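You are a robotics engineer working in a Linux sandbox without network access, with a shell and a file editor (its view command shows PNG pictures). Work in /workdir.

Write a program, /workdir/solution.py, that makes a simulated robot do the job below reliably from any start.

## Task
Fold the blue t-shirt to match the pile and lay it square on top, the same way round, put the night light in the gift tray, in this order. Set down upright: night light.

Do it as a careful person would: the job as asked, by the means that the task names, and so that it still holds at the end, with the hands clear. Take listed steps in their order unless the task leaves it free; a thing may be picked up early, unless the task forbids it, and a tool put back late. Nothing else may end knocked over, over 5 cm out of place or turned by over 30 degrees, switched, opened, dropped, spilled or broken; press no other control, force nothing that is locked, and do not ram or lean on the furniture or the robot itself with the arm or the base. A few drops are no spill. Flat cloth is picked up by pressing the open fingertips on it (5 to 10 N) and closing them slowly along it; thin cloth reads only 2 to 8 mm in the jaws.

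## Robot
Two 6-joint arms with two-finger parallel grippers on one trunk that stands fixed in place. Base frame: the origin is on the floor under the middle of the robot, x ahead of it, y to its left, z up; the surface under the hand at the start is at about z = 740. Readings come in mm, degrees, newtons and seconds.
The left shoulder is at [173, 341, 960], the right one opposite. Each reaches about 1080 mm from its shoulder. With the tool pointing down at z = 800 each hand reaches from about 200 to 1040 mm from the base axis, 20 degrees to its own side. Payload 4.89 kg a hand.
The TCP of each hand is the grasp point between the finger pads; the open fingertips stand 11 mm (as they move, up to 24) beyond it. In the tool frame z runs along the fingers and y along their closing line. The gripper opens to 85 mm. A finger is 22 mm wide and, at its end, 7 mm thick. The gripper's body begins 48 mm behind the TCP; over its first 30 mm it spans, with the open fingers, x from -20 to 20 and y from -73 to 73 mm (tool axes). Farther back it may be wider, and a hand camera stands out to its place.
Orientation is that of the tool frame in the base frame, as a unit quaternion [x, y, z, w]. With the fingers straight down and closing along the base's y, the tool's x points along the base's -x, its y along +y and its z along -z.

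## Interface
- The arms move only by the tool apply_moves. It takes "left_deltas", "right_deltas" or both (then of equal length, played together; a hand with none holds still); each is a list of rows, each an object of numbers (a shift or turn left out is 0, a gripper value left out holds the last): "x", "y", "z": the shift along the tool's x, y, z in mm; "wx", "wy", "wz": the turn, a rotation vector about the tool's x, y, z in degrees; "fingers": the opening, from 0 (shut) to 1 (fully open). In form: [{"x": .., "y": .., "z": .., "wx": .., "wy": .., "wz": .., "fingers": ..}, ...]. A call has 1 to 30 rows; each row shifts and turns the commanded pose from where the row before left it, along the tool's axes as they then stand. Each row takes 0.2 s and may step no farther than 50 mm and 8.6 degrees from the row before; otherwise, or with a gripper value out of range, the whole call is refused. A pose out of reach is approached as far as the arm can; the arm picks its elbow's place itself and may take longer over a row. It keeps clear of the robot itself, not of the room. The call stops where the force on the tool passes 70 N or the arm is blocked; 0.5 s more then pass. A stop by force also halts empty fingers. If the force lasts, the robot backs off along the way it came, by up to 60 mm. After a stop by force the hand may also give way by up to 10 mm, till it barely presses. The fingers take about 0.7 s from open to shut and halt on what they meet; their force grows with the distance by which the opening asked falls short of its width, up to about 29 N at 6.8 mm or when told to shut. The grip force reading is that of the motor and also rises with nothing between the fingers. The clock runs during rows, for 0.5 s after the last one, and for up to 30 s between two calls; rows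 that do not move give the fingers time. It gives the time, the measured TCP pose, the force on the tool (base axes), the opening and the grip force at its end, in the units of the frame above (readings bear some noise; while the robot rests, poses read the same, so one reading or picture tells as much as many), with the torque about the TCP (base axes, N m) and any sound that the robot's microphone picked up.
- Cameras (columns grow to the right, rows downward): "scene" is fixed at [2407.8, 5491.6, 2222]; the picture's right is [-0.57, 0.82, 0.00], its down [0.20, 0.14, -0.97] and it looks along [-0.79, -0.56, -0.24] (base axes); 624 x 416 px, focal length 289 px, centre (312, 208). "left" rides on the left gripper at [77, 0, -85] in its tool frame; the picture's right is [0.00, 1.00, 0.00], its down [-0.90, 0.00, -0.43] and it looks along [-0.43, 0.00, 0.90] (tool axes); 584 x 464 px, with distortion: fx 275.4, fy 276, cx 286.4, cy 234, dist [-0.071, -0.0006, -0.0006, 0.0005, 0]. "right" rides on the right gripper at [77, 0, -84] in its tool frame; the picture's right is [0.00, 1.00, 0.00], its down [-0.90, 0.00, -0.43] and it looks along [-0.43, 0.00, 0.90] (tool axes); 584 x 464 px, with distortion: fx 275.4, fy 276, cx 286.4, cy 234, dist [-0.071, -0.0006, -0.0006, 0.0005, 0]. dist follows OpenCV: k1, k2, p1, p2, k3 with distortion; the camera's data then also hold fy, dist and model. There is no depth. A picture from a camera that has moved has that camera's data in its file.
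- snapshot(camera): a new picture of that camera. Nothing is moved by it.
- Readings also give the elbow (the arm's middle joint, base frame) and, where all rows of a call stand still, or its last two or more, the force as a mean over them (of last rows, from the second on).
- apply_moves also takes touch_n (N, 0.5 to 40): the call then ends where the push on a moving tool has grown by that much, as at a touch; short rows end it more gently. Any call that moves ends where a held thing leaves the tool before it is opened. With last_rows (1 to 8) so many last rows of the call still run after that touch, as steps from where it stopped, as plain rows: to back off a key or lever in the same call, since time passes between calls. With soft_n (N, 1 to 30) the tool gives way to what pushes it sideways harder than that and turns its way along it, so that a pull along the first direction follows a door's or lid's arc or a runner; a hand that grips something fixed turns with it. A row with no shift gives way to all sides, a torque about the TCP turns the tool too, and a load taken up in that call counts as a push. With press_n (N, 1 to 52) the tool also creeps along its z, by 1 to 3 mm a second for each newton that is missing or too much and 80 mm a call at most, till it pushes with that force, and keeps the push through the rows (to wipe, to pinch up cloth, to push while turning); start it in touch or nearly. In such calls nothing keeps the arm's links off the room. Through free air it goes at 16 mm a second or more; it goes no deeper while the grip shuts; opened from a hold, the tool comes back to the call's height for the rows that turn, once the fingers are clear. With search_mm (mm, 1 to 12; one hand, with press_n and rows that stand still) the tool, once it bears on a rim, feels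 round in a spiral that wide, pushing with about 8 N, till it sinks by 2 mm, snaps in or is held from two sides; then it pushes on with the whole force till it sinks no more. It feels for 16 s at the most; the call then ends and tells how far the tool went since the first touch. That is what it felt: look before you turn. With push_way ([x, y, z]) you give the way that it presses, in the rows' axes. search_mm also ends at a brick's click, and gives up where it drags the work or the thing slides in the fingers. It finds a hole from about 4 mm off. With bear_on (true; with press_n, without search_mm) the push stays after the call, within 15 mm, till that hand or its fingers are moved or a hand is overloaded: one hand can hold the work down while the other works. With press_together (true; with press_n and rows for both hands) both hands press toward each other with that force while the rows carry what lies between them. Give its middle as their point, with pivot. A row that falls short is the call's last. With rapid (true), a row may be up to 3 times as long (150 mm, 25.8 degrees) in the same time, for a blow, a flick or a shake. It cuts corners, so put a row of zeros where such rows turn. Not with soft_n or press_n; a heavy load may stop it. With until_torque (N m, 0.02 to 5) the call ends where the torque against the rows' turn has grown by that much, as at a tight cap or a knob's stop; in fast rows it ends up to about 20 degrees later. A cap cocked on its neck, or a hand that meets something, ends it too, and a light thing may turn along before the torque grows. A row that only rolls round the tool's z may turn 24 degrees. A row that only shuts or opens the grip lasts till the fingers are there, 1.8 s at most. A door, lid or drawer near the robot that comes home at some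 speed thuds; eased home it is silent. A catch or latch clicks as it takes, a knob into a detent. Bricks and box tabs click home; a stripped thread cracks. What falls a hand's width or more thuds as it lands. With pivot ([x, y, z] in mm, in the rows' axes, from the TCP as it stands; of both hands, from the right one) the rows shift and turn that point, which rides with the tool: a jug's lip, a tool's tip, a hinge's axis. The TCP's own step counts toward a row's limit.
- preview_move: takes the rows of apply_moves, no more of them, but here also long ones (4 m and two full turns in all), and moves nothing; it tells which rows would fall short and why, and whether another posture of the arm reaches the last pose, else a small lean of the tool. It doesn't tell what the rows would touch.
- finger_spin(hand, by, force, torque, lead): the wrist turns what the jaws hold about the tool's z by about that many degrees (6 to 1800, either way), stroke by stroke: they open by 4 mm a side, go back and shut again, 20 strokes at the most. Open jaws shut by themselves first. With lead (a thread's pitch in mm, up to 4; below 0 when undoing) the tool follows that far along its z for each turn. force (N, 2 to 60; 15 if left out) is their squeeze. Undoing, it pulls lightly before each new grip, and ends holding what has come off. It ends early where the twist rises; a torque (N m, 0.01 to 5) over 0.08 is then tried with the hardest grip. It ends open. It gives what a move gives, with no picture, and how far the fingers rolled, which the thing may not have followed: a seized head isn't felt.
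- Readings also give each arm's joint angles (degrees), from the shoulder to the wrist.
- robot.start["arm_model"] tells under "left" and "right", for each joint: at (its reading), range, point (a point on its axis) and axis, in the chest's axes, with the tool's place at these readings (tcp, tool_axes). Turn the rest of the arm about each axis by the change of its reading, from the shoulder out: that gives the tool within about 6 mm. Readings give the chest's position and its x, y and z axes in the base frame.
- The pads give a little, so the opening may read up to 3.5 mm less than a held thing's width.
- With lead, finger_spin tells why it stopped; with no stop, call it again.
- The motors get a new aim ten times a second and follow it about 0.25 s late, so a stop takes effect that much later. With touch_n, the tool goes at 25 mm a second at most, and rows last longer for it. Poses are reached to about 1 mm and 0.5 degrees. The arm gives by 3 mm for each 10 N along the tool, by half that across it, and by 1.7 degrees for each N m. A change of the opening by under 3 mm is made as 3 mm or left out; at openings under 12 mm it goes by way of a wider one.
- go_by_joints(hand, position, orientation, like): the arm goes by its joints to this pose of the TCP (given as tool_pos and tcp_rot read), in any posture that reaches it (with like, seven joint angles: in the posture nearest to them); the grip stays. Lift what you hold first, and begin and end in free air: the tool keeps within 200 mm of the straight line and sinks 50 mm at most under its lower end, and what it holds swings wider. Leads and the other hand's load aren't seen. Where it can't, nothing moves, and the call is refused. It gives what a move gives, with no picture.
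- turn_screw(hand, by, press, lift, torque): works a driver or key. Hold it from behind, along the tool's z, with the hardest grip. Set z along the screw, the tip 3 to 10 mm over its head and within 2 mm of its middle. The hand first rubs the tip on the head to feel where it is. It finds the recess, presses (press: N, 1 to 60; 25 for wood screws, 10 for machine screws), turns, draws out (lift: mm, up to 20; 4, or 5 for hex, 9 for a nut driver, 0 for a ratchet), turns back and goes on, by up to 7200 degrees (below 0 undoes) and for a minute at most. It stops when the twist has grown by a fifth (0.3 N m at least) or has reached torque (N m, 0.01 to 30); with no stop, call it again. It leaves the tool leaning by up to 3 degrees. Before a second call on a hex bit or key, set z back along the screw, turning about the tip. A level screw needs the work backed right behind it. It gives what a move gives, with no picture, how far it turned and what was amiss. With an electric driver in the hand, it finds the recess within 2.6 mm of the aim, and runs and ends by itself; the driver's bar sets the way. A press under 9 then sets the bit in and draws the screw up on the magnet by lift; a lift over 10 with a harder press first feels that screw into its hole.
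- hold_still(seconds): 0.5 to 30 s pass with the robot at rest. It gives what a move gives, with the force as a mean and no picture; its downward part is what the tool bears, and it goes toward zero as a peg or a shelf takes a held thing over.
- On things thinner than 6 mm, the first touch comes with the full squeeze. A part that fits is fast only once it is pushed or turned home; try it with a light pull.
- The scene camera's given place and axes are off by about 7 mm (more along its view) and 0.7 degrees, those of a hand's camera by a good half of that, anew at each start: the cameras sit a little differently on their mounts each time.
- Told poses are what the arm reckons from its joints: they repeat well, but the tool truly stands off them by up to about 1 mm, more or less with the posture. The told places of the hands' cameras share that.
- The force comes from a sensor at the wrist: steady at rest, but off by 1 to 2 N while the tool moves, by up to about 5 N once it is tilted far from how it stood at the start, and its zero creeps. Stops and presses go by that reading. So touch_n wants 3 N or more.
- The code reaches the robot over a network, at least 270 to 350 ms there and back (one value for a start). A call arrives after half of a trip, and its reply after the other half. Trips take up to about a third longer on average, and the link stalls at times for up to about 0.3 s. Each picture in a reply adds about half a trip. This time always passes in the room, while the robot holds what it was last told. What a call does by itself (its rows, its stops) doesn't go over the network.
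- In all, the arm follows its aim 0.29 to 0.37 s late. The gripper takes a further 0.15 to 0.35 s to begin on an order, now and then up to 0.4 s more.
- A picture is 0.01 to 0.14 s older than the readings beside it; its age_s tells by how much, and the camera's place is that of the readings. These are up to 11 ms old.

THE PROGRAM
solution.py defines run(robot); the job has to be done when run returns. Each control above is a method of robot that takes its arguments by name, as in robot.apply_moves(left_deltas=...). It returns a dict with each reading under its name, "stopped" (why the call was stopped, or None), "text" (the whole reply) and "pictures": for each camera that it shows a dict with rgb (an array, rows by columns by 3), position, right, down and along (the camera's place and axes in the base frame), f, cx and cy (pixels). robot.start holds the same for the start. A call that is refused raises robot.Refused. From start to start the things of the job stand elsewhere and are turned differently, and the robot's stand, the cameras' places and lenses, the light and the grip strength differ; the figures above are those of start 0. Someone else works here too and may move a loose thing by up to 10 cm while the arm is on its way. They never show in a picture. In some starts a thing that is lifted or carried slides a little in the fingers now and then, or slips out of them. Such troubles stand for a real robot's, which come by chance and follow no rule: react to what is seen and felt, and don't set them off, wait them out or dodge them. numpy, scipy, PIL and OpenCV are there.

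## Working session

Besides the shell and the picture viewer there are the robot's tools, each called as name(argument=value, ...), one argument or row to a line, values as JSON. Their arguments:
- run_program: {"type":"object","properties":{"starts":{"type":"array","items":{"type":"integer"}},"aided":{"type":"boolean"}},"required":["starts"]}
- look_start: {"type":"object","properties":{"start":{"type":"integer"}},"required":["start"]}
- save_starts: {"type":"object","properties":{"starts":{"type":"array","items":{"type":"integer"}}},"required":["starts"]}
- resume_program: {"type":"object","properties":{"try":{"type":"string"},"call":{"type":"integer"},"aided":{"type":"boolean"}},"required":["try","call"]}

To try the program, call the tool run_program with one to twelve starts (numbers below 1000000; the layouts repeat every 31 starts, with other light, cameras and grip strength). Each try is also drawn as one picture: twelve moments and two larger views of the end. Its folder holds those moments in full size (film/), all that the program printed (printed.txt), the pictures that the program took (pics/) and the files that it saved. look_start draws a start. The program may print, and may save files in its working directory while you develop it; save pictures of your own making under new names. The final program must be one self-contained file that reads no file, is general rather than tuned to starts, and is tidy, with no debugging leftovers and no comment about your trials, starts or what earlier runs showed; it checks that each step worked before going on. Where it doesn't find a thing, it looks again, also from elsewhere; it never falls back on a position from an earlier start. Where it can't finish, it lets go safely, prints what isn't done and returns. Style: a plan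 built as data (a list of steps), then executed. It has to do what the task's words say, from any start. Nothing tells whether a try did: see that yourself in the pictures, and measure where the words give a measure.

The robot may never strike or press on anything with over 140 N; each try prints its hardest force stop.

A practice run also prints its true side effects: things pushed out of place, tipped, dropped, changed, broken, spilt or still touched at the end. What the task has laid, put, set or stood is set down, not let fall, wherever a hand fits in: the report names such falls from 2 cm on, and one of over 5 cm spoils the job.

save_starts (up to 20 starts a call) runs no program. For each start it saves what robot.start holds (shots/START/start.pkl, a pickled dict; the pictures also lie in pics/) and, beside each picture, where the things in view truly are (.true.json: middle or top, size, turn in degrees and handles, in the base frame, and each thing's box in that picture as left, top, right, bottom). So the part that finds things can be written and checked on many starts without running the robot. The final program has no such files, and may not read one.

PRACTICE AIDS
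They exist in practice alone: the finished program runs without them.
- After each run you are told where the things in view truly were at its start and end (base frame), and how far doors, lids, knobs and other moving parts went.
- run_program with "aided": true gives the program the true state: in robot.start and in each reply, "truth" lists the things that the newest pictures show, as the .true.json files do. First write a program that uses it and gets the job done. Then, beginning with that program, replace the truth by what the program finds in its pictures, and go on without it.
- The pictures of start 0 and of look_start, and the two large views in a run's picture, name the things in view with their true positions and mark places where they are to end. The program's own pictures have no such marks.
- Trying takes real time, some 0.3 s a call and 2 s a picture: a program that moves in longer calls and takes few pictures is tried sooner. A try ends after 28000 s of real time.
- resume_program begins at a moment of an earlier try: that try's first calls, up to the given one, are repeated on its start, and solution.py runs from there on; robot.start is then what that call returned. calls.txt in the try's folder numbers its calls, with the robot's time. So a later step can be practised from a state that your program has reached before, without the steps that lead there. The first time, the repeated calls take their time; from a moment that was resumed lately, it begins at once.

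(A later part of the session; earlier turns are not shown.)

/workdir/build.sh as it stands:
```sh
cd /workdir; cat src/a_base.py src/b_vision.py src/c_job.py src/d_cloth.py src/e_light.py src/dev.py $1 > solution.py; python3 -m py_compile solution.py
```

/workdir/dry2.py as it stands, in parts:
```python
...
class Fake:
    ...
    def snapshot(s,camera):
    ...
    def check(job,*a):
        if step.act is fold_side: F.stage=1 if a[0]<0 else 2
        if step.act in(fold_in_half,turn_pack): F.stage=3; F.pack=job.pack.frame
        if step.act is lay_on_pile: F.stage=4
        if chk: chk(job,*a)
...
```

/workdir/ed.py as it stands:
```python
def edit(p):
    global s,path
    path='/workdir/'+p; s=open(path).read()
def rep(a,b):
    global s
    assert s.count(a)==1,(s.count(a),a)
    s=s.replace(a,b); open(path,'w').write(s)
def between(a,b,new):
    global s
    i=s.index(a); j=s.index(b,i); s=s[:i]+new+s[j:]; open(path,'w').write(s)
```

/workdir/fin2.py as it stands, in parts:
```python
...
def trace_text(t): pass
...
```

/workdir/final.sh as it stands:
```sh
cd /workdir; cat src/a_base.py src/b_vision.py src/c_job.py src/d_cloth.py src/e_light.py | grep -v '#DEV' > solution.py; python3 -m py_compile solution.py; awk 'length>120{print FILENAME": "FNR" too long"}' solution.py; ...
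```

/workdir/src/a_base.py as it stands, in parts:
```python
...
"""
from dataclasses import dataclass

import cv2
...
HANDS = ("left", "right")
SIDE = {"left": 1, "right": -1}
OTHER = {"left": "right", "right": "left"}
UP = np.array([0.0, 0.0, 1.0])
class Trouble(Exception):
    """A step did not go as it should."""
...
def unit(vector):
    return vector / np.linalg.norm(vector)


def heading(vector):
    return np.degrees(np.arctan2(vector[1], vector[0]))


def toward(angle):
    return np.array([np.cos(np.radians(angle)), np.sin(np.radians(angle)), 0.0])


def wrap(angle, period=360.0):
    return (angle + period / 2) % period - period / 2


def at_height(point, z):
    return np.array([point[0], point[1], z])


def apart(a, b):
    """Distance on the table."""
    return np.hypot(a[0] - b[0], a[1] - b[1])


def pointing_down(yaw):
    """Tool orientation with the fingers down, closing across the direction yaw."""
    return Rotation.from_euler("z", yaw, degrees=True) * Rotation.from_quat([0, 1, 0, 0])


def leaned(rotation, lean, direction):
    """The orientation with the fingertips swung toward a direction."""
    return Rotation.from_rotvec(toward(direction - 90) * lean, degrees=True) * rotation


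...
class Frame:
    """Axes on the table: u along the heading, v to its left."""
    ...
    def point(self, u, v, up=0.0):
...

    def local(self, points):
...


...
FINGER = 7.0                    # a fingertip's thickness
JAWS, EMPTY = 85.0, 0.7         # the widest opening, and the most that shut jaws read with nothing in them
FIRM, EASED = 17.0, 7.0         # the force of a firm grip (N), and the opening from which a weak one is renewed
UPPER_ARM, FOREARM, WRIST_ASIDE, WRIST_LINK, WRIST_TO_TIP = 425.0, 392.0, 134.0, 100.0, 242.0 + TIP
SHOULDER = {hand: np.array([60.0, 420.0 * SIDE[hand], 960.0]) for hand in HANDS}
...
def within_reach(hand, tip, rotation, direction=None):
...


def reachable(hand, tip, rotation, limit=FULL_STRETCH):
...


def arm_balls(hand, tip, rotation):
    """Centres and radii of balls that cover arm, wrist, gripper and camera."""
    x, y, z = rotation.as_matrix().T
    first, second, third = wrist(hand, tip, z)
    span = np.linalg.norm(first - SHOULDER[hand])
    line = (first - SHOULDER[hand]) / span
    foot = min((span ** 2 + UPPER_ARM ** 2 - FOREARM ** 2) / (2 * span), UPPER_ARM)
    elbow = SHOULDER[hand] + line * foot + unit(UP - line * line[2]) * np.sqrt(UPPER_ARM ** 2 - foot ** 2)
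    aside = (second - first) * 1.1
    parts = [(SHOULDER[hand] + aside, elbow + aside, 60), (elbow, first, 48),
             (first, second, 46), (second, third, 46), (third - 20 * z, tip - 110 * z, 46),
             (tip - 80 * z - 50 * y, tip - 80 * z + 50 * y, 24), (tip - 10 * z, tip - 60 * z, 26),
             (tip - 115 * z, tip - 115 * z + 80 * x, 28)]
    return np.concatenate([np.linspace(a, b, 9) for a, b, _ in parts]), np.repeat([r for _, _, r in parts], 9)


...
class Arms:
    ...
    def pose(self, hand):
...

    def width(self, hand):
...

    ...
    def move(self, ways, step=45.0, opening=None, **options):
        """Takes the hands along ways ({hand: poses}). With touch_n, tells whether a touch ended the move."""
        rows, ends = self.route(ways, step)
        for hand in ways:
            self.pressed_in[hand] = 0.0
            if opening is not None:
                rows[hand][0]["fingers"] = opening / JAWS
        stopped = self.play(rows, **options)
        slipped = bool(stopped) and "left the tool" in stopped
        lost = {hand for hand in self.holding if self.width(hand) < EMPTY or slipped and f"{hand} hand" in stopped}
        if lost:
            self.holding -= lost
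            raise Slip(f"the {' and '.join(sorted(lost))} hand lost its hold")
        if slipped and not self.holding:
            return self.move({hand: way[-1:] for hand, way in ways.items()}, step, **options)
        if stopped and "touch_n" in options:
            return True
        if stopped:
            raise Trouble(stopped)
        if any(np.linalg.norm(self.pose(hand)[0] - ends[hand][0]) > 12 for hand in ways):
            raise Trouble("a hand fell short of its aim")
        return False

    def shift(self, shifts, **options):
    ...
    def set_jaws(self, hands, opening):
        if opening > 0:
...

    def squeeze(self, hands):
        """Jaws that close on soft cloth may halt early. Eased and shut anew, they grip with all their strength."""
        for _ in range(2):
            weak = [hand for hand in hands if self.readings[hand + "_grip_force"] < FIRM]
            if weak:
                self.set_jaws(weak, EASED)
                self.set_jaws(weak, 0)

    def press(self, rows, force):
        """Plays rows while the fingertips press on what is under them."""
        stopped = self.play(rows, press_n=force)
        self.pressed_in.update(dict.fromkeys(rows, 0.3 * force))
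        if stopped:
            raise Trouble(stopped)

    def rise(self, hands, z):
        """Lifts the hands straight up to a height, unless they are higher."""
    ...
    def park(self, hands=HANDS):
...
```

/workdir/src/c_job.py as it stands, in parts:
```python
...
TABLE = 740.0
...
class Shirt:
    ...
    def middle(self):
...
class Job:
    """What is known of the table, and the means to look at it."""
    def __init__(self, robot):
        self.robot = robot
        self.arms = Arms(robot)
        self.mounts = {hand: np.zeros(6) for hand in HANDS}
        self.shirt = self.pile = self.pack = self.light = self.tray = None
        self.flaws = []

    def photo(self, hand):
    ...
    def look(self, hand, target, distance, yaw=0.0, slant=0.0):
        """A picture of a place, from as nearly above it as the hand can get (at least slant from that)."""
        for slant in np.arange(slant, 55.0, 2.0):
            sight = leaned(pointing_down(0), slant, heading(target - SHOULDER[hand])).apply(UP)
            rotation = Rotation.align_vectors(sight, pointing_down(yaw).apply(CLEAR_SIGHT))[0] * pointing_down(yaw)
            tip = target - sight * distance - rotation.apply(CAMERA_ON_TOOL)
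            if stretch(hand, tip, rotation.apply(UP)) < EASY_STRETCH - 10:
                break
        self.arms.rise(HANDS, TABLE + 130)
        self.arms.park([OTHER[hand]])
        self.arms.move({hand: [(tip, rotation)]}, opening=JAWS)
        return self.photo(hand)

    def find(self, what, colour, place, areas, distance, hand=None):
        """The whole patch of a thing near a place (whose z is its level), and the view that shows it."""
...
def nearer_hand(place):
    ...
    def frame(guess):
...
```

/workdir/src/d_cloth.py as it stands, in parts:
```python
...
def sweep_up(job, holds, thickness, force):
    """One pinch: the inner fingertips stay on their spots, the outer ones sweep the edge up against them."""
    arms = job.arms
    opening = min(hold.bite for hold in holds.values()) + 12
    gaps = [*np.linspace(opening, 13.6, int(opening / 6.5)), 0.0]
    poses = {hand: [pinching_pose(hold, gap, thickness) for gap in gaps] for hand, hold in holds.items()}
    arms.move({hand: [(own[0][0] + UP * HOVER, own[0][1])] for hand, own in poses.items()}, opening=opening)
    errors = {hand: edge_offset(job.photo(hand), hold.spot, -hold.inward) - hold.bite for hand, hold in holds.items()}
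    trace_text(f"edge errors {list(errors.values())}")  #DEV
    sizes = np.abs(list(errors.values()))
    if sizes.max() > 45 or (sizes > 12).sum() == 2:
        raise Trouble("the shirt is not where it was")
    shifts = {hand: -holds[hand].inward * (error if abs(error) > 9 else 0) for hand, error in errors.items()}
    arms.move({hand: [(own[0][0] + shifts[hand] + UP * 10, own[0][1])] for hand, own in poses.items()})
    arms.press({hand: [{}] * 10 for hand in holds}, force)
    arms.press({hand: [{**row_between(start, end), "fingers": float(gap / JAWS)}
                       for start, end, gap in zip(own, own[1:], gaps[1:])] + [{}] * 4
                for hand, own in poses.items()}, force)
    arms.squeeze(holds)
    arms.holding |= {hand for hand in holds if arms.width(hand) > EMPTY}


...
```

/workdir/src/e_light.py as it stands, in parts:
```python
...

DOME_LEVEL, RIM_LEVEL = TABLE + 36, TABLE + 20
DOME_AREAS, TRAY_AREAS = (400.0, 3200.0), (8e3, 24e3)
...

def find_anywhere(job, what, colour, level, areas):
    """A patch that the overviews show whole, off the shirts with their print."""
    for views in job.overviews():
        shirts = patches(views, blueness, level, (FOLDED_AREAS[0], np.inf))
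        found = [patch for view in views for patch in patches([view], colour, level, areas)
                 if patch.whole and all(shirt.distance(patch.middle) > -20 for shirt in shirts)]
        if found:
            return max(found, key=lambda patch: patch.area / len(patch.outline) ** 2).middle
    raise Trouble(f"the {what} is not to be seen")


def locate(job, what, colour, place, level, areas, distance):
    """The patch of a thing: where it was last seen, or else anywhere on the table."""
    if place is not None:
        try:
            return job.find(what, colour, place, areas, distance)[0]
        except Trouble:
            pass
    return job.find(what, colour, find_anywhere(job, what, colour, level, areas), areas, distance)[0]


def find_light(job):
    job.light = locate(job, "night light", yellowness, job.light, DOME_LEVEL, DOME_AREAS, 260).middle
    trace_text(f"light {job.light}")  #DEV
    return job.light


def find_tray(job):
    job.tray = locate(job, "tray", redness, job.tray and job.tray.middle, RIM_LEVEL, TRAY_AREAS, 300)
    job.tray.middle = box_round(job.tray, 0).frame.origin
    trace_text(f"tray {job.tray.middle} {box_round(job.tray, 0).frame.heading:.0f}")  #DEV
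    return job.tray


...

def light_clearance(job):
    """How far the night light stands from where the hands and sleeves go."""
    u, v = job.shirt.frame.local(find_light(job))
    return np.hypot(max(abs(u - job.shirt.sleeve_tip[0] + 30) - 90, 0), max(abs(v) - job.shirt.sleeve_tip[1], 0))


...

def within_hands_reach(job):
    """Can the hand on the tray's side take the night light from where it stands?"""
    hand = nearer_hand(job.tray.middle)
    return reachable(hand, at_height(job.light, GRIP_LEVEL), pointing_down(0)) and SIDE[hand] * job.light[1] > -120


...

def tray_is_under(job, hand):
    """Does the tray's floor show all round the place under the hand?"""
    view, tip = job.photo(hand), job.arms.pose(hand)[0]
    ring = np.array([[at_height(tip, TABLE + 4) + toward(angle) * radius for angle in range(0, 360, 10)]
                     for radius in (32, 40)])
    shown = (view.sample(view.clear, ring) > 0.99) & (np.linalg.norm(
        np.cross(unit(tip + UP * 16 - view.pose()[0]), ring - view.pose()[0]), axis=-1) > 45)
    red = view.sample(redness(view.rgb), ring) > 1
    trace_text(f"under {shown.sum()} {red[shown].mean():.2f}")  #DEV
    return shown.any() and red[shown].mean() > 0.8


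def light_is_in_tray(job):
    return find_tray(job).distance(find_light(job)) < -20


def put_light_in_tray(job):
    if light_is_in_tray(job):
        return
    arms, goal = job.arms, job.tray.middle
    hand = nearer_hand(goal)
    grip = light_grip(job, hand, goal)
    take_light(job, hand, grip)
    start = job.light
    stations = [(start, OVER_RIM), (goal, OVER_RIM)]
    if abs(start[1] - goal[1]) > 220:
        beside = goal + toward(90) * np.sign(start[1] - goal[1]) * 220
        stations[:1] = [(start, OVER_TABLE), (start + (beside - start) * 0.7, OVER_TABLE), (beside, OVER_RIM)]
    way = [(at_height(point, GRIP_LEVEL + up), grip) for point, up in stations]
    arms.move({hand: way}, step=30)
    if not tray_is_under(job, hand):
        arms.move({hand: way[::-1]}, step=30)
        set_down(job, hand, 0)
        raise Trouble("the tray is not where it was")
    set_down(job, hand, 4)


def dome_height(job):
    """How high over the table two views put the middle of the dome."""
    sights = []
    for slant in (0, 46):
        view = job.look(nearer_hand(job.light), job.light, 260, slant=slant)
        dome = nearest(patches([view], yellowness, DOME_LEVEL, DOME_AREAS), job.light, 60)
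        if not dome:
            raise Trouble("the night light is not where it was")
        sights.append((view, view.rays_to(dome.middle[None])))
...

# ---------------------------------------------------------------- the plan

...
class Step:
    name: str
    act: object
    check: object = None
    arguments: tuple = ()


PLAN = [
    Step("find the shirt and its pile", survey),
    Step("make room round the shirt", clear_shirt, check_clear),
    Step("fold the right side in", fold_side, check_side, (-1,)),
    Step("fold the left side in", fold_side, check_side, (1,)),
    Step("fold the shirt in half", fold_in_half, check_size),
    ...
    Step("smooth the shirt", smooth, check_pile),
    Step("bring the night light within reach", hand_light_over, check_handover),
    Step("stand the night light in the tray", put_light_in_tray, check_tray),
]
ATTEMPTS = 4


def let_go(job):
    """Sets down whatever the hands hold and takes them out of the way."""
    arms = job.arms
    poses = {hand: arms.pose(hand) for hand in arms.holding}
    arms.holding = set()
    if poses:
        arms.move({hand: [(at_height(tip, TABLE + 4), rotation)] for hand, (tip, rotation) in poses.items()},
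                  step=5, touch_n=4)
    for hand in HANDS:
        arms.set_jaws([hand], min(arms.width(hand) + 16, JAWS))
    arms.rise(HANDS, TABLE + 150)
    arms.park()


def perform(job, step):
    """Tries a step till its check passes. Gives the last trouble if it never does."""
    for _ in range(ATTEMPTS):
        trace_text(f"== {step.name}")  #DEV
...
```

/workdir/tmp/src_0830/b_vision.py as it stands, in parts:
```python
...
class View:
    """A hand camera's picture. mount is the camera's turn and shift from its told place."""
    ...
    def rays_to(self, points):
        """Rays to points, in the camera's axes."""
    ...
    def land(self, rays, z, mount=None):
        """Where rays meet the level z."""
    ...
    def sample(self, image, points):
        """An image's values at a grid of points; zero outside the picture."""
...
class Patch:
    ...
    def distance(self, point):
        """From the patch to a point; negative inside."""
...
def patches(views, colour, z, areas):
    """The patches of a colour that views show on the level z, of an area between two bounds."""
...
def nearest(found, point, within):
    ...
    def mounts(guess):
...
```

View /workdir/tmp/m1.png

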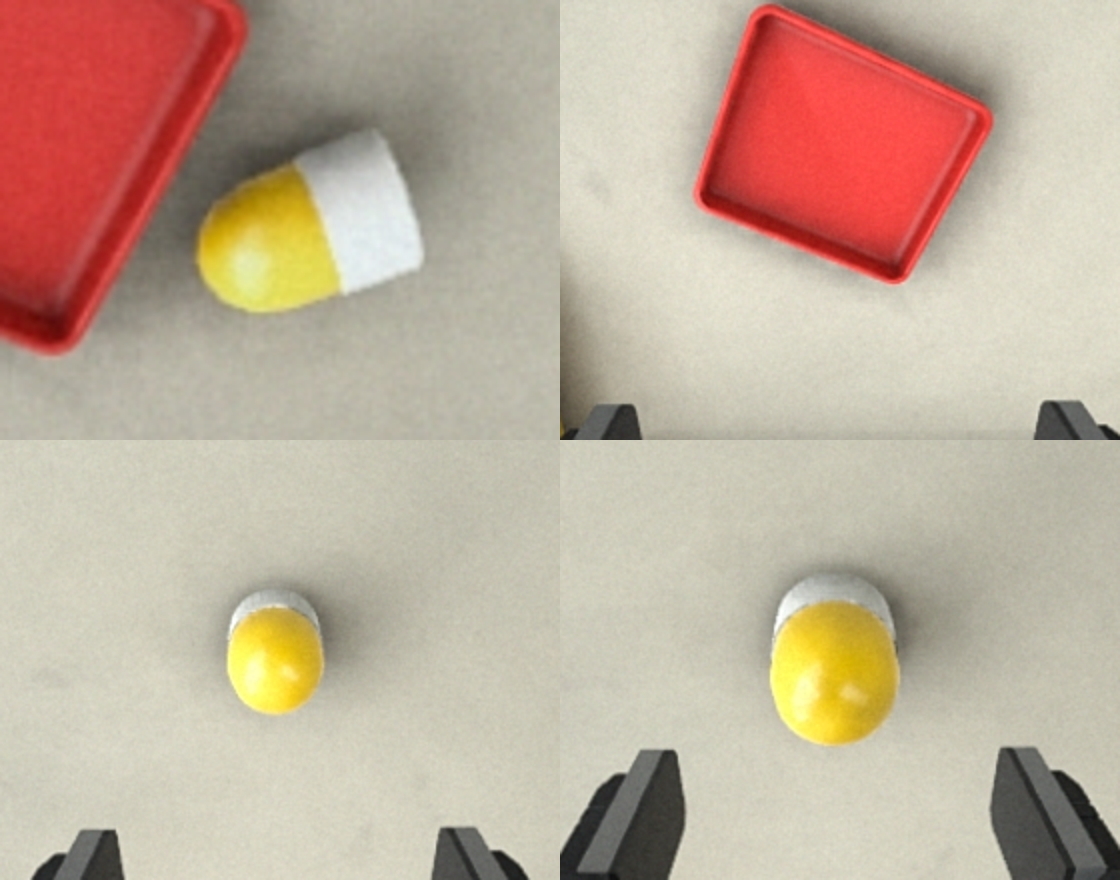

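```bash
cd /workdir; cp -r src tmp/src_1410; cat ed.py; cat dry2.py | head -80
```

```text
def edit(p):
    global s,path
    path='/workdir/'+p; s=open(path).read()
def rep(a,b):
    global s
    assert s.count(a)==1,(s.count(a),a)
    s=s.replace(a,b); open(path,'w').write(s)
def between(a,b,new):
    global s
    i=s.index(a); j=s.index(b,i); s=s[:i]+new+s[j:]; open(path,'w').write(s)
"""kinematic dry run with a crude renderer"""
import sys,os,json,pickle,viz
src=open('solution.py').read().replace("open('trace.txt','w')","open('tmp/drytrace.txt','w')"); exec(src)
class Fake:
    class Refused(Exception): pass
    def __init__(s,L):
        s.L=L; s.start={k:v for k,v in L['start'].items() if k!='pictures'}; s.st=dict(s.start); s.t=0; s.stage=0; s.held=None; s.worst=[1e9,0]; s.calls=0; s.j7=dict(left=0,right=0); s.jr=dict(left=[0,0],right=[0,0])
    def apply_moves(s,**k):
        s.calls+=1
        for h in HANDS:
            rows=k.get(h+'_deltas') or []
            assert len(rows)<=30
            p=np.array(s.st[h+'_tool_pos']); R=Rotation.from_quat(s.st[h+'_tcp_rot'])
            for r in rows:
                d=np.array([r.get(a,0) for a in 'xyz']); w=np.array([r.get('w'+a,0) for a in 'xyz'])
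                assert np.linalg.norm(d)<=50 and (np.linalg.norm(w)<=8.6 or (abs(w[:2]).max()==0 and abs(w[2])<=24)),(d,w)
                p=p+R.apply(d); R=R*Rotation.from_rotvec(w,degrees=True)
                z=R.apply(UP); w1,w2,w3=wrist(h,p+z*TIP,z); lk=unit(w3-w2); mx=-R.apply([1,0,0])
                j7=SIDE[h]*np.degrees(np.arctan2(np.cross(lk,mx)@-z,lk@mx)); s.j7[h]=s.j7[h]+wrap(j7-s.j7[h]); s.jr[h]=[min(s.jr[h][0],s.j7[h]),max(s.jr[h][1],s.j7[h])]
                if 'fingers' in r:
                    tip=p+R.apply(UP*TIP)
                    s.st[h+'_grip_width']=max(r['fingers']*85,3)
                    if r['fingers']==0 and apart(tip,s.L['light'])<15: s.held=h; s.st[h+'_grip_width']=40
                    elif s.held==h: s.held=None
            if k.get('press_n',0)>6 and rows: p=p-UP*(p+R.apply(UP*TIP)-740)[2]
            s.st[h+'_tool_pos']=p; s.st[h+'_tcp_rot']=R.as_quat()
            if s.held==h: s.L['light']=at_height(p+R.apply(UP*TIP),776)
        s.t+=.2*max(len(k.get(h+'_deltas') or []) for h in HANDS)+1
        s.st.update(time_s=s.t,stopped=None); return dict(s.st)
    def snapshot(s,camera):
        if camera=='scene': return
        h=camera; p=np.array(s.st[h+'_tool_pos']); R=Rotation.from_quat(s.st[h+'_tcp_rot']); L=s.L
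        c=dict(position=p+R.apply([77,0,-85]),right=R.apply([0,1,0]),down=R.apply(unit(np.array([-.9,0,-.43]))),along=R.apply(unit(np.array([-.43,0,.9]))),f=275.4,fy=276,cx=286.4,cy=234,dist=np.zeros(5))
        U,V=np.meshgrid(np.arange(584),np.arange(464)); W=((U-286.4)/275.4)[...,None]*c['right']+((V-234)/276)[...,None]*c['down']+c['along']
        im=np.zeros((464,584,3),'u1')+np.array([190,180,165],'u1')
        def poly(F,pts,z,col):
            P=F.local(c['position']+W*((z-c['position'][2])/np.minimum(W[...,2:],-1e-3)))
            m=np.zeros((1400,1400),'u1'); cv2.fillPoly(m,[np.round(np.array(pts)+700).astype('i4')],1)
            im[cv2.remap(m,(P[...,0]+700).astype('f4'),(P[...,1]+700).astype('f4'),0)>0]=col
        rect=lambda a,b:[(a/2,b/2),(a/2,-b/2),(-a/2,-b/2),(-a/2,b/2)]
        op=[(0,182),(295,182),(283,220),(386,274),(452,145),(498,57),(484,0)]; fo=[(0,107),(470,107),(498,57),(484,0)]
        B=(77,125,184)
        if s.stage<3: poly(L['shirt'],(op if s.stage<2 else fo)+[(u,-v) for u,v in (op if s.stage<1 else fo)[::-1]],743,B)
        elif s.stage==3: poly(s.pack,rect(242,214),754,B)
        poly(L['pile'],rect(240,215),762,B); poly(L['tray'],rect(130,110),760,(200,40,40))
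        poly(Frame(L['light'],0),[(20*np.cos(a),20*np.sin(a)) for a in np.arange(0,6.3,.2)],776,(240,210,50))
        im[400:]=20
        c['rgb']=im; return dict(pictures={h:c})
def layout(n):
    T=[]
    for c in ('left','right','scene'): T+=json.load(open(f'shots/{n%16}/pics/000_{c}.true.json'))['things']
    g=lambda k:[t for t in T if t['name']==k][0]
    sh=g('blue t-shirt'); c=np.array(sh['own_corners']); o=at_height((c[0]+c[1])/2,740); p=g('folded blue t-shirt'); t=g('works tray') if n%16!=11 else dict(top=[880.,-430,744],yaw=-90)
    L=dict(shirt=Frame(o,heading(np.array(sh['neck'])-o)),pile=Frame(np.array(p['centre']),p['yaw']+90),tray=Frame(np.array(t['top']),t['yaw']),light=np.array(g('night light')['centre']) if n%16!=12 else np.array([800.,300,768]),start=pickle.load(open(f'shots/{n%16}/start.pkl','rb')))
    if n>=16:
        r=np.random.default_rng(n); d=np.array([r.uniform(-25,25),r.uniform(-35,35),0])
        for k in('shirt','pile','tray'): L[k]=Frame(L[k].origin+d+np.array([*r.uniform(-10,10,2),0]),L[k].heading+r.uniform(-5,5))
        L['light']=L['light']+d
    return L
level_of=lambda *a:775.
collar_end=lambda v,b:1 if abs(wrap(b.frame.heading))<90 else -1
check_laid=lambda j:None
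for _s in PLAN:
    if _s.act is lay_on_pile: _s.check=None
fit_mounts=lambda *a:({h:np.zeros(6) for h in HANDS},1)
_perform=perform
def perform(job,step):
    F=job.robot; chk=step.check
    def check(job,*a):
        if step.act is fold_side: F.stage=1 if a[0]<0 else 2
        if step.act in(fold_in_half,turn_pack): F.stage=3; F.pack=job.pack.frame
        if step.act is lay_on_pile: F.stage=4
        if chk: chk(job,*a)
    return _perform(job,Step(step.name,step.act,check,step.arguments))
ATTEMPTS=1
Arms.bear_down=lambda s,f:s.shift(dict.fromkeys(HANDS,-UP*10))
_gap=gap_between_arms
def gap_between_arms(p):
    g=_gap(p); st=sys._getframe(1)
    if st.f_code.co_name=='route' and g<R.worst[0]: R.worst=[g,[f.function for f in _inspect.stack()[3:5]]]
```

```bash
cd /workdir; tail -n +81 dry2.py; python3 - <<'E'
exec(open('ed.py').read())
edit('src/a_base.py')
rep('''FIRM, EASED = 17.0, 7.0         # the force of a firm grip (N), and the opening from which a weak one is renewed
''','''FIRM = 17.0                     # the force of a firm grip (N)
''')
between('    def squeeze(self, hands):','    def press(self',
'''    def squeeze(self, hands, openings):
        """Jaws that close on soft cloth may halt early. Eased and shut by short steps, they grip with full strength."""
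        for _ in range(3):
            weak = [hand for hand in hands if self.readings[hand + "_grip_force"] < FIRM]
            for opening in openings if weak else ():
                self.set_jaws(weak, opening)

''')
edit('src/d_cloth.py')
rep('''    arms.squeeze(holds)
''','''    arms.squeeze(holds, (11, 7.5, 4, 0) if thickness else (7, 0))
''')
edit('src/c_job.py')
rep('''        self.shirt = self.pile = self.pack = self.light = self.tray = None
''','''        self.shirt = self.pile = self.pack = self.tray = None
        self.light = None       # the middle of the night light's dome
        self.fallen = None      # the heading from its foot to its dome, while it lies on its side
''')
rep('np.arange(slant, 55.0, 2.0)','np.arange(slant, 62.0, 2.0)')

edit('src/e_light.py')
between('DOME_LEVEL, RIM_LEVEL','def find_anywhere','''DOME_LEVEL, LYING_LEVEL, RIM_LEVEL = TABLE + 36, TABLE + 20, TABLE + 20
DOME_AREAS, TRAY_AREAS = (300.0, 3200.0), (8e3, 24e3)
TRAY_FLOOR = 4.0
GRIP_LEVEL = TABLE + 10         # of the fingertips, on the night light's foot
LIGHT_OPENING = 70.0
DOME_AHEAD = 12.0               # from where a lying night light is held to the middle of its dome
OVER_TABLE, OVER_RIM = 16.0, 38.0       # how high the night light is carried
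HANDOVER = np.array([820.0, 0.0, DOME_LEVEL])
RIGHTING = {hand: np.array([530.0, 80.0 * SIDE[hand], LYING_LEVEL]) for hand in HANDS}


''')
rep('''patches([view], colour, level, areas)
                 if patch.whole''','''patches([view], colour, level, (areas[0] / 2, areas[1]))
                 if patch.whole''')
between('def locate(job','def find_tray','''def locate(job, what, colour, place, level, areas, distance):
    """The patch of a thing and a view of it: where it was last seen, or else anywhere on the table."""
    if place is not None:
        try:
            return job.find(what, colour, place, areas, distance)
        except Trouble:
            pass
    return job.find(what, colour, find_anywhere(job, what, colour, level, areas), areas, distance)


def find_light(job):
    """Notes where the night light is, and gives the view of it."""
    dome, view = locate(job, "night light", yellowness, job.light, DOME_LEVEL, DOME_AREAS, 260)
    job.light = dome.middle
    trace_text(f"light {job.light} {dome.area:.0f}")  #DEV
    return view


''')
rep('RIM_LEVEL, TRAY_AREAS, 300)\n','RIM_LEVEL, TRAY_AREAS, 300)[0]\n')
between('    return job.tray\n','def light_clearance','''

def dome_in(job, view):
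    """The middle of the dome, as a view shows it on the level where it was."""
    dome = nearest(patches([view], yellowness, job.light[2], DOME_AREAS), job.light, 150)
    if not dome:
        raise Trouble("the night light is not where it was")
    trace_text(f"dome {dome.middle} {dome.area:.0f}")  #DEV
    return dome.middle


def fallen_heading(view, dome):
    """The heading from the white foot of a lying night light to its dome."""
    back, across = (steps[..., None] for steps in np.meshgrid(np.arange(20.0, 36.0, 2), np.arange(-16.0, 17.0, 2)))
    white = view.rgb.min(axis=2)
    return max(range(0, 360, 3), key=lambda angle: view.sample(white, Frame(dome, angle).point(-back, across)).mean())


def examine_light(job):
    """Finds the night light in two views. Gives the height of its dome, which tells whether it has fallen over."""
    above = find_light(job)
    slant = np.degrees(np.arccos(unit(above.pose()[0] - job.light)[2]))
    aside = job.look(nearer_hand(job.light), job.light, 260, slant=min(slant + 26, 58))
    sights = [(view, view.rays_to(dome_in(job, view)[None])) for view in (above, aside)]
    first, second = min(([view.land(ray, TABLE + up)[0] for view, ray in sights] for up in range(10, 60)),
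                        key=lambda points: apart(*points))
    if apart(first, second) > 8:
        raise Trouble("the night light is not where it was")
    height = first[2] - TABLE - (TRAY_FLOOR if job.tray.distance(first) < 0 else 0)
    job.light = at_height(first, DOME_LEVEL if height > 27 else LYING_LEVEL)
    job.fallen = None if height > 27 else fallen_heading(above, job.light)
    trace_text(f"examined {job.light} slant {slant:.0f} miss {apart(first, second):.1f} height {height} fallen {job.fallen}")  #DEV
    return height


def finger_room(job, middle, yaw, opening):
    """How far open fingers round a point keep from the tray's rim, up to what is ample."""
    corners = [Frame(middle, yaw).point(u, v * (opening + FINGER) / 2) for u in (-11, 11) for v in (-1, 1)]
    distances = [job.tray.distance(corner) for corner in corners] if job.tray else [np.inf]
    return min(16, max(min(distances), -max(distances) - 4))


def light_grip(job, hand, goal):
    """One orientation in which a hand reaches the night light and its goal, the fingers clear of the tray's rim."""
    farthest = at_height(max(job.light, goal, key=lambda place: apart(place, SHOULDER[hand])), GRIP_LEVEL)
    yaws = heading(farthest - SHOULDER[hand]) + np.array([0, 20, -20, 40, -40, 60, -60, 80, -80])
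    yaw = max(yaws, key=lambda yaw: finger_room(job, job.light, yaw, LIGHT_OPENING))
    return within_reach(hand, farthest, pointing_down(yaw))


def take_light(job, hand, grip, offset=UP * (GRIP_LEVEL - DOME_LEVEL), opening=LIGHT_OPENING):
    """Comes down on the night light, following it with the camera, and grips it at an offset from its dome."""
    arms = job.arms
    arms.rise(HANDS, TABLE + 130)
    arms.park([OTHER[hand]])
    for up in (130, 65):
        for _ in range(4):
            arms.move({hand: [(job.light + offset + UP * up, grip)]}, opening=opening)
            before, job.light = job.light, dome_in(job, job.photo(hand))
            if apart(before, job.light) < 10:
                break
    if arms.move({hand: [(job.light + offset, grip)]}, touch_n=6):
        raise Trouble("the fingers met something on their way down")
    arms.set_jaws([hand], 0)
    if not 25 < arms.width(hand) < 62:
        raise Trouble("the hand has not got the night light")
    arms.holding.add(hand)


def carry(job, hand, way):
    """Takes the night light along a way, and notes how far it has come even if it slips."""
    try:
        job.arms.move({hand: way}, step=30)
    finally:
        job.light = at_height(job.arms.pose(hand)[0], DOME_LEVEL)


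def set_down(job, hand, floor=0.0):
    """Lowers the night light till it rests on a floor of about that height over the table, and lets go."""
    arms = job.arms
    tip, grip = arms.pose(hand)
    if not arms.move({hand: [(at_height(tip, GRIP_LEVEL + floor + 5), grip)]}, step=4, touch_n=4):
        arms.move({hand: [(at_height(tip, GRIP_LEVEL + floor - 8), grip)]}, step=1.5, touch_n=4)
    arms.set_jaws([hand], arms.width(hand) + 18)
    arms.rise([hand], TABLE + 130)


def shift_light(job, hand, place):
    """Takes the night light to another place on the table, just off its top."""
    grip = light_grip(job, hand, place)
    take_light(job, hand, grip)
    carry(job, hand, [(at_height(point, GRIP_LEVEL + OVER_TABLE), grip) for point in (job.light, place)])
    set_down(job, hand)


''')
rep('''    u, v = job.shirt.frame.local(find_light(job))
''','''    find_light(job)
    u, v = job.shirt.frame.local(job.light)
''')
between('def within_hands_reach','def tray_is_under','''def fetch_fallen_light(job, hand):
    """Takes the lying night light, by its sides or its ends, to where a hand can lean both ways along it."""
    outward = heading(job.light - SHOULDER[hand])
    along, across = (outward + wrap(job.fallen + turn - outward, 180) for turn in (0, 90))
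    offset = UP * (GRIP_LEVEL - LYING_LEVEL) - toward(job.fallen) * DOME_AHEAD
    yaw, opening = max((along, 58.0), (across, 76.0), key=lambda hold: finger_room(job, job.light + offset, *hold))
    grip = within_reach(hand, job.light + offset, pointing_down(yaw))
    take_light(job, hand, grip, offset, opening)
    turned = Rotation.from_euler("z", heading(RIGHTING[hand] - SHOULDER[hand]) - along, degrees=True) * grip
    carry(job, hand, [(job.light + offset + UP * OVER_RIM, grip), (at_height(HANDOVER, GRIP_LEVEL + OVER_TABLE), grip),
                      (at_height(RIGHTING[hand], GRIP_LEVEL + OVER_TABLE), turned)])
    set_down(job, hand)


def ready_for_righting(job, hand):
    place = RIGHTING[hand]
    return apart(job.light, place) < 45 and abs(wrap(job.fallen - heading(place - SHOULDER[hand]), 180)) < 30


def stand_light_up(job):
    """Grips a fallen night light with the hand leaned over its dome, and swings it onto its foot."""
    find_tray(job)
    examine_light(job)
    hand = nearer_hand(job.light)
    if job.fallen is not None and not ready_for_righting(job, hand):
        fetch_fallen_light(job, hand)
        examine_light(job)
    if job.fallen is None:
        return
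    if not ready_for_righting(job, hand):
        raise Trouble("the night light has rolled away")
    outward = heading(job.light - SHOULDER[hand])
    yaw = outward + wrap(job.fallen - outward, 180)
    first, last = (leaned(pointing_down(yaw), lean, yaw) for lean in (-58, 32))
    if abs(wrap(job.fallen - yaw)) > 90:
        first, last = last, first
    take_light(job, hand, first, first.apply(UP) * 9 - toward(job.fallen) * DOME_AHEAD)
    tip = job.arms.pose(hand)[0] + UP * 26
    carry(job, hand, [(tip, first), (tip, last)])
    set_down(job, hand)
    examine_light(job)


def check_standing(job):
    if job.fallen is not None:
        raise Trouble("the night light lies on its side")


def within_hands_reach(job):
    """Can the hand on the tray's side take the night light from where it stands, and straight to the tray?"""
    hand = nearer_hand(job.tray.middle)
    return SIDE[hand] * job.light[1] > -120 and job.light[0] > min(HANDOVER[0], job.tray.middle[0]) - 120


def hand_light_over(job):
    if not within_hands_reach(job):
        shift_light(job, nearer_hand(job.light), HANDOVER)
        examine_light(job)


def check_handover(job):
    check_standing(job)
    if not within_hands_reach(job):
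        raise Trouble("the night light is out of reach")


''')
between('def light_is_in_tray','# ---------------------------------------------------------------- the plan','''def light_is_in_tray(job):
    """Does the night light stand upright on the tray's floor?"""
    find_tray(job)
    return job.tray.distance(job.light) < -20 and 27 < examine_light(job) < 40 and job.tray.distance(job.light) < -20


def put_light_in_tray(job):
    if light_is_in_tray(job):
        return
    goal = job.tray.middle
    hand = nearer_hand(goal)
    grip = light_grip(job, hand, goal)
    take_light(job, hand, grip)
    start = job.light
    stations = [(start, OVER_RIM), (goal, OVER_RIM)]
    if abs(start[1] - goal[1]) > 220:
        beside = goal + toward(90) * np.sign(start[1] - goal[1]) * 220
        stations[:1] = [(start, OVER_TABLE), (start + (beside - start) * 0.7, OVER_TABLE), (beside, OVER_RIM)]
    way = [(at_height(point, GRIP_LEVEL + up), grip) for point, up in stations]
    carry(job, hand, way)
    if not tray_is_under(job, hand):
        carry(job, hand, way[::-1])
        set_down(job, hand)
        raise Trouble("the tray is not where it was")
    set_down(job, hand, TRAY_FLOOR)


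def check_tray(job):
    if not light_is_in_tray(job):
        raise Trouble("the night light does not stand upright in the tray")


''')
rep('''    arguments: tuple = ()
''','''    arguments: tuple = ()
    back: int = 0               # how many steps to go back after a trouble
''')
rep('''    Step("bring the night light within reach", hand_light_over, check_handover),
    Step("stand the night light in the tray", put_light_in_tray, check_tray),
]
ATTEMPTS = 4''','''    Step("have the night light upright", stand_light_up, check_standing),
    Step("bring the night light within reach", hand_light_over, check_handover, back=1),
    Step("stand the night light in the tray", put_light_in_tray, check_tray, back=2),
]
ATTEMPTS = 5''')
s=open('src/e_light.py').read()
s=s[:s.index('def perform(job')]+'''def attempt(job, step):
    """Does a step and checks it. Gives the trouble, if there was one."""
    trace_text(f"== {step.name}")  #DEV
    try:
        step.act(job, *step.arguments)
        if step.check:
            step.check(job, *step.arguments)
    except Trouble as trouble:
        print(f"{step.name}: {trouble}")
        return trouble
    return None


def run(robot):
    job = Job(robot)
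    index, failures = 0, Counter()
    while index < len(PLAN) and max(failures.values(), default=0) < ATTEMPTS:
        if attempt(job, PLAN[index]):
            let_go(job)
            failures[index] += 1
            index -= PLAN[index].back
        else:
            index += 1
    let_go(job)
    undone = job.flaws + [step.name for step in PLAN[index:]]
    print("Not done: " + "; ".join(undone) if undone else "Done.")
'''
open('src/e_light.py','w').write(s)
edit('src/e_light.py')
between('def let_go(job):','def attempt(job','''def let_go(job):
    """Sets down whatever the hands hold and takes them out of the way."""
    arms = job.arms
    poses = {hand: arms.pose(hand) for hand in arms.holding}
    arms.holding = set()
    with suppress(Trouble):
        if poses:
            arms.move({hand: [(at_height(tip, TABLE + 4), rotation)] for hand, (tip, rotation) in poses.items()},
                      step=5, touch_n=4)
    with suppress(Trouble):
        for hand in HANDS:
            arms.set_jaws([hand], min(arms.width(hand) + 16, JAWS))
        arms.rise(HANDS, TABLE + 150)
        arms.park()


''')
edit('src/a_base.py')
rep('from dataclasses import dataclass\n','from collections import Counter\nfrom contextlib import suppress\nfrom dataclasses import dataclass\n')
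E
bash final.sh; grep -n "reachable(" src/*.py
```

```text
    return g
for n in map(int,sys.argv[1:]):
    R=Fake(layout(n)); print(n,end=' ',flush=True); t=_time.time(); run(R); print('     gap %.0f t %.0f calls %d cpu %.0f'%(R.worst[0],R.t,R.calls,_time.time()-t),R.worst[1],{h:np.round(v) for h,v in R.jr.items()})
1359 solution.py
src/a_base.py:131:def reachable(hand, tip, rotation, limit=FULL_STRETCH):
```

```bash
cd /workdir; python3 - <<'E'
exec(open('ed.py').read())
edit('src/a_base.py')
between('def reachable(','def arm_balls','')
edit('src/e_light.py')
between('def run(robot):','    let_go(job)\n    undone','''def run(robot):
    job = Job(robot)
    index, failures = 0, Counter()
    while index < len(PLAN):
        if attempt(job, PLAN[index]):
            index += 1
            continue
        failures[index] += 1
        if failures[index] == ATTEMPTS:
            break
        let_go(job)
        index -= PLAN[index].back
''')
rep('Gives the trouble, if there was one."""','Tells whether it went well."""')
rep('        return trouble\n    return None','        return False\n    return True')
edit('dry2.py')
rep('_perform=perform\ndef perform','_perform=attempt\ndef attempt')
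E
bash build.sh; python3 dry2.py 0 1 2 3 4 5 6 7 8 9 10 11 12 13 14 15 2>&1 | tail -40; grep -A1 "mounts" runs/046_start99/trace.txt | head -3; grep examined tmp/drytrace.txt | head -20
```

```text
0 Done.
     gap 58 t 361 calls 156 cpu 23 ['sweep_up', 'pinch'] {'left': array([-161.,  106.]), 'right': array([-116.,  133.])}
1 Done.
     gap 55 t 361 calls 154 cpu 21 ['sweep_up', 'pinch'] {'left': array([-148.,   86.]), 'right': array([-126.,  120.])}
2 Done.
     gap 64 t 358 calls 156 cpu 18 ['sweep_up', 'pinch'] {'left': array([-156.,  109.]), 'right': array([-117.,  134.])}
3 Done.
     gap 63 t 359 calls 156 cpu 19 ['sweep_up', 'pinch'] {'left': array([-158.,  107.]), 'right': array([-119.,  130.])}
4 Done.
     gap 60 t 359 calls 156 cpu 16 ['sweep_up', 'pinch'] {'left': array([-156.,  109.]), 'right': array([-119.,  130.])}
5 Done.
     gap 50 t 359 calls 154 cpu 20 ['sweep_up', 'pinch'] {'left': array([-144.,   86.]), 'right': array([-131.,  126.])}
6 Done.
     gap 56 t 356 calls 154 cpu 19 ['sweep_up', 'pinch'] {'left': array([-143.,   56.]), 'right': array([-129.,  122.])}
7 Done.
     gap 64 t 374 calls 165 cpu 19 ['sweep_up', 'pinch'] {'left': array([-157.,  107.]), 'right': array([-116.,  132.])}
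8 Done.
     gap 52 t 360 calls 156 cpu 20 ['sweep_up', 'pinch'] {'left': array([-155.,  110.]), 'right': array([-121.,  130.])}
9 Done.
     gap 64 t 360 calls 156 cpu 21 ['sweep_up', 'pinch'] {'left': array([-158.,  107.]), 'right': array([-117.,  129.])}
10 Done.
     gap 64 t 356 calls 154 cpu 22 ['sweep_up', 'pinch'] {'left': array([-146.,   50.]), 'right': array([-127.,  130.])}
11 Done.
     gap 56 t 368 calls 157 cpu 21 ['sweep_up', 'pinch'] {'left': array([-153.,  110.]), 'right': array([-120.,  124.])}
12 Done.
     gap 46 t 362 calls 154 cpu 21 ['sweep_up', 'pinch'] {'left': array([-142.,   86.]), 'right': array([-132.,  117.])}
13 Done.
     gap 47 t 376 calls 163 cpu 23 ['sweep_up', 'pinch'] {'left': array([-151.,   86.]), 'right': array([-123.,  126.])}
14 Done.
     gap 63 t 372 calls 160 cpu 18 ['sweep_up', 'pinch'] {'left': array([-154.,  109.]), 'right': array([-121.,  126.])}
15 Done.
     gap 64 t 376 calls 165 cpu 17 ['sweep_up', 'pinch'] {'left': array([-155.,  110.]), 'right': array([-119.,  128.])}
   mounts {'left': array([ 0.1, -0.4,  0.1,  0.8,  1.1, -2.7]), 'right': array([-0.2,  0.5,  0.5, -2.6,  1.1,  2.1])} agreeing 1.00
  32.5 r  37 look<pile_top          | R [ 482. -480. 1021.] F[ 0. -1. -0.] w85.2 g0  
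   examined [779.2 487.8 776. ] slant 0 miss 0.4 height 35.0 fallen None
   examined [820.   -0.1 776. ] slant 16 miss 0.1 height 36.0 fallen None
   examined [ 816. -315.  776.] slant 2 miss 0.1 height 32.0 fallen None
   examined [809.9 433.2 776. ] slant 2 miss 0.2 height 36.0 fallen None
   examined [819.9   0.  776. ] slant 16 miss 0.2 height 36.0 fallen None
   examined [ 937.2 -509.3  776. ] slant 18 miss 0.3 height 32.0 fallen None
   examined [786.  386.1 776. ] slant 0 miss 0.2 height 37.0 fallen None
   examined [819.9   0.  776. ] slant 16 miss 0.2 height 36.0 fallen None
   examined [ 848.  -423.2  776. ] slant 6 miss 0.2 height 32.0 fallen None
   examined [706.9 367.9 776. ] slant 0 miss 0.2 height 36.0 fallen None
   examined [820.   -0.1 776. ] slant 16 miss 0.1 height 36.0 fallen None
   examined [ 909.9 -341.9  776. ] slant 14 miss 0.3 height 32.0 fallen None
   examined [689. 375. 776.] slant 0 miss 0.2 height 36.0 fallen None
   examined [820.   -0.1 776. ] slant 16 miss 0.1 height 36.0 fallen None
   examined [ 928.2 -358.1  776. ] slant 18 miss 0.2 height 32.0 fallen None
   examined [704.  343.9 776. ] slant 0 miss 0.2 height 36.0 fallen None
   examined [820.   -0.1 776. ] slant 16 miss 0.1 height 36.0 fallen None
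   examined [ 914.9 -491.   776. ] slant 16 miss 0.2 height 32.0 fallen None
   examined [575.  304.9 776. ] slant 0 miss 0.1 height 36.0 fallen None
   examined [820.   -0.1 776. ] slant 16 miss 0.1 height 36.0 fallen None
```

```bash
cd /workdir; cat > x10.py <<'E'

PLAN=PLAN[-3:]
_init=Job.__init__
def _ini(self,robot):
    _init(self,robot)
    self.mounts={'left': np.array([ 0.1, -0.4,  0.1,  0.8,  1.1, -2.7]), 'right': np.array([-0.2,  0.5,  0.5, -2.6,  1.1,  2.1])}
Job.__init__=_ini
def _photo(self, hand):
    r=self.robot.snapshot(camera=hand)
    for t in r.get('truth') or []:
        if t['name']=='night light': trace_text('      TRUE '+str({k:v for k,v in t.items() if k not in('name','box')}))
    return View(hand, r["pictures"][hand], self.mounts[hand])
Job.photo=_photo
E
bash build.sh x10.py
```

```text
(no output)
```

resume_program(
  try="046_start99",
  call=225,
  aided=true,
)

```text
start 99: the program ran to its end; ended at 573 s after 58 calls; force stops 0; side effects: none; picture: runs/049_start99/film.png
truly, at the start (base frame, mm): blue t-shirt middle [723.0, -110.0, 742.0], its own corners (two of the hem, then the upper outer ends) [[458.0, -285.0, 742.0], [469.0, 79.0, 742.0], [858.0, 161.0, 743.0], [842.0, -388.0, 743.0]], the middle of its top edge [947.0, -116.0, 742.0], 100% lying open; night light middle [575.0, 305.0, 768.0], turned -136.0 degrees; works tray top [915.0, -490.0, 744.0], turned -114.0 degrees; folded blue t-shirt middle [567.0, -495.0, 771.0], turned -91.0 degrees; folded blue t-shirt middle [565.0, -504.0, 750.0], turned -94.0 degrees
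truly, at the end (base frame, mm): blue t-shirt middle [556.0, -485.0, 792.0], its own corners (two of the hem, then the upper outer ends) [[679.0, -433.0, 791.0], [680.0, -513.0, 793.0], [559.0, -444.0, 786.0], [549.0, -527.0, 791.0]], the middle of its top edge [667.0, -484.0, 788.0], 29% lying open; night light middle [918.0, -490.0, 772.0], turned -138.0 degrees; works tray top [915.0, -490.0, 744.0], turned -114.0 degrees; folded blue t-shirt middle [568.0, -494.0, 771.0], turned -91.0 degrees; folded blue t-shirt middle [565.0, -503.0, 750.0], turned -93.0 degrees
Done.
```

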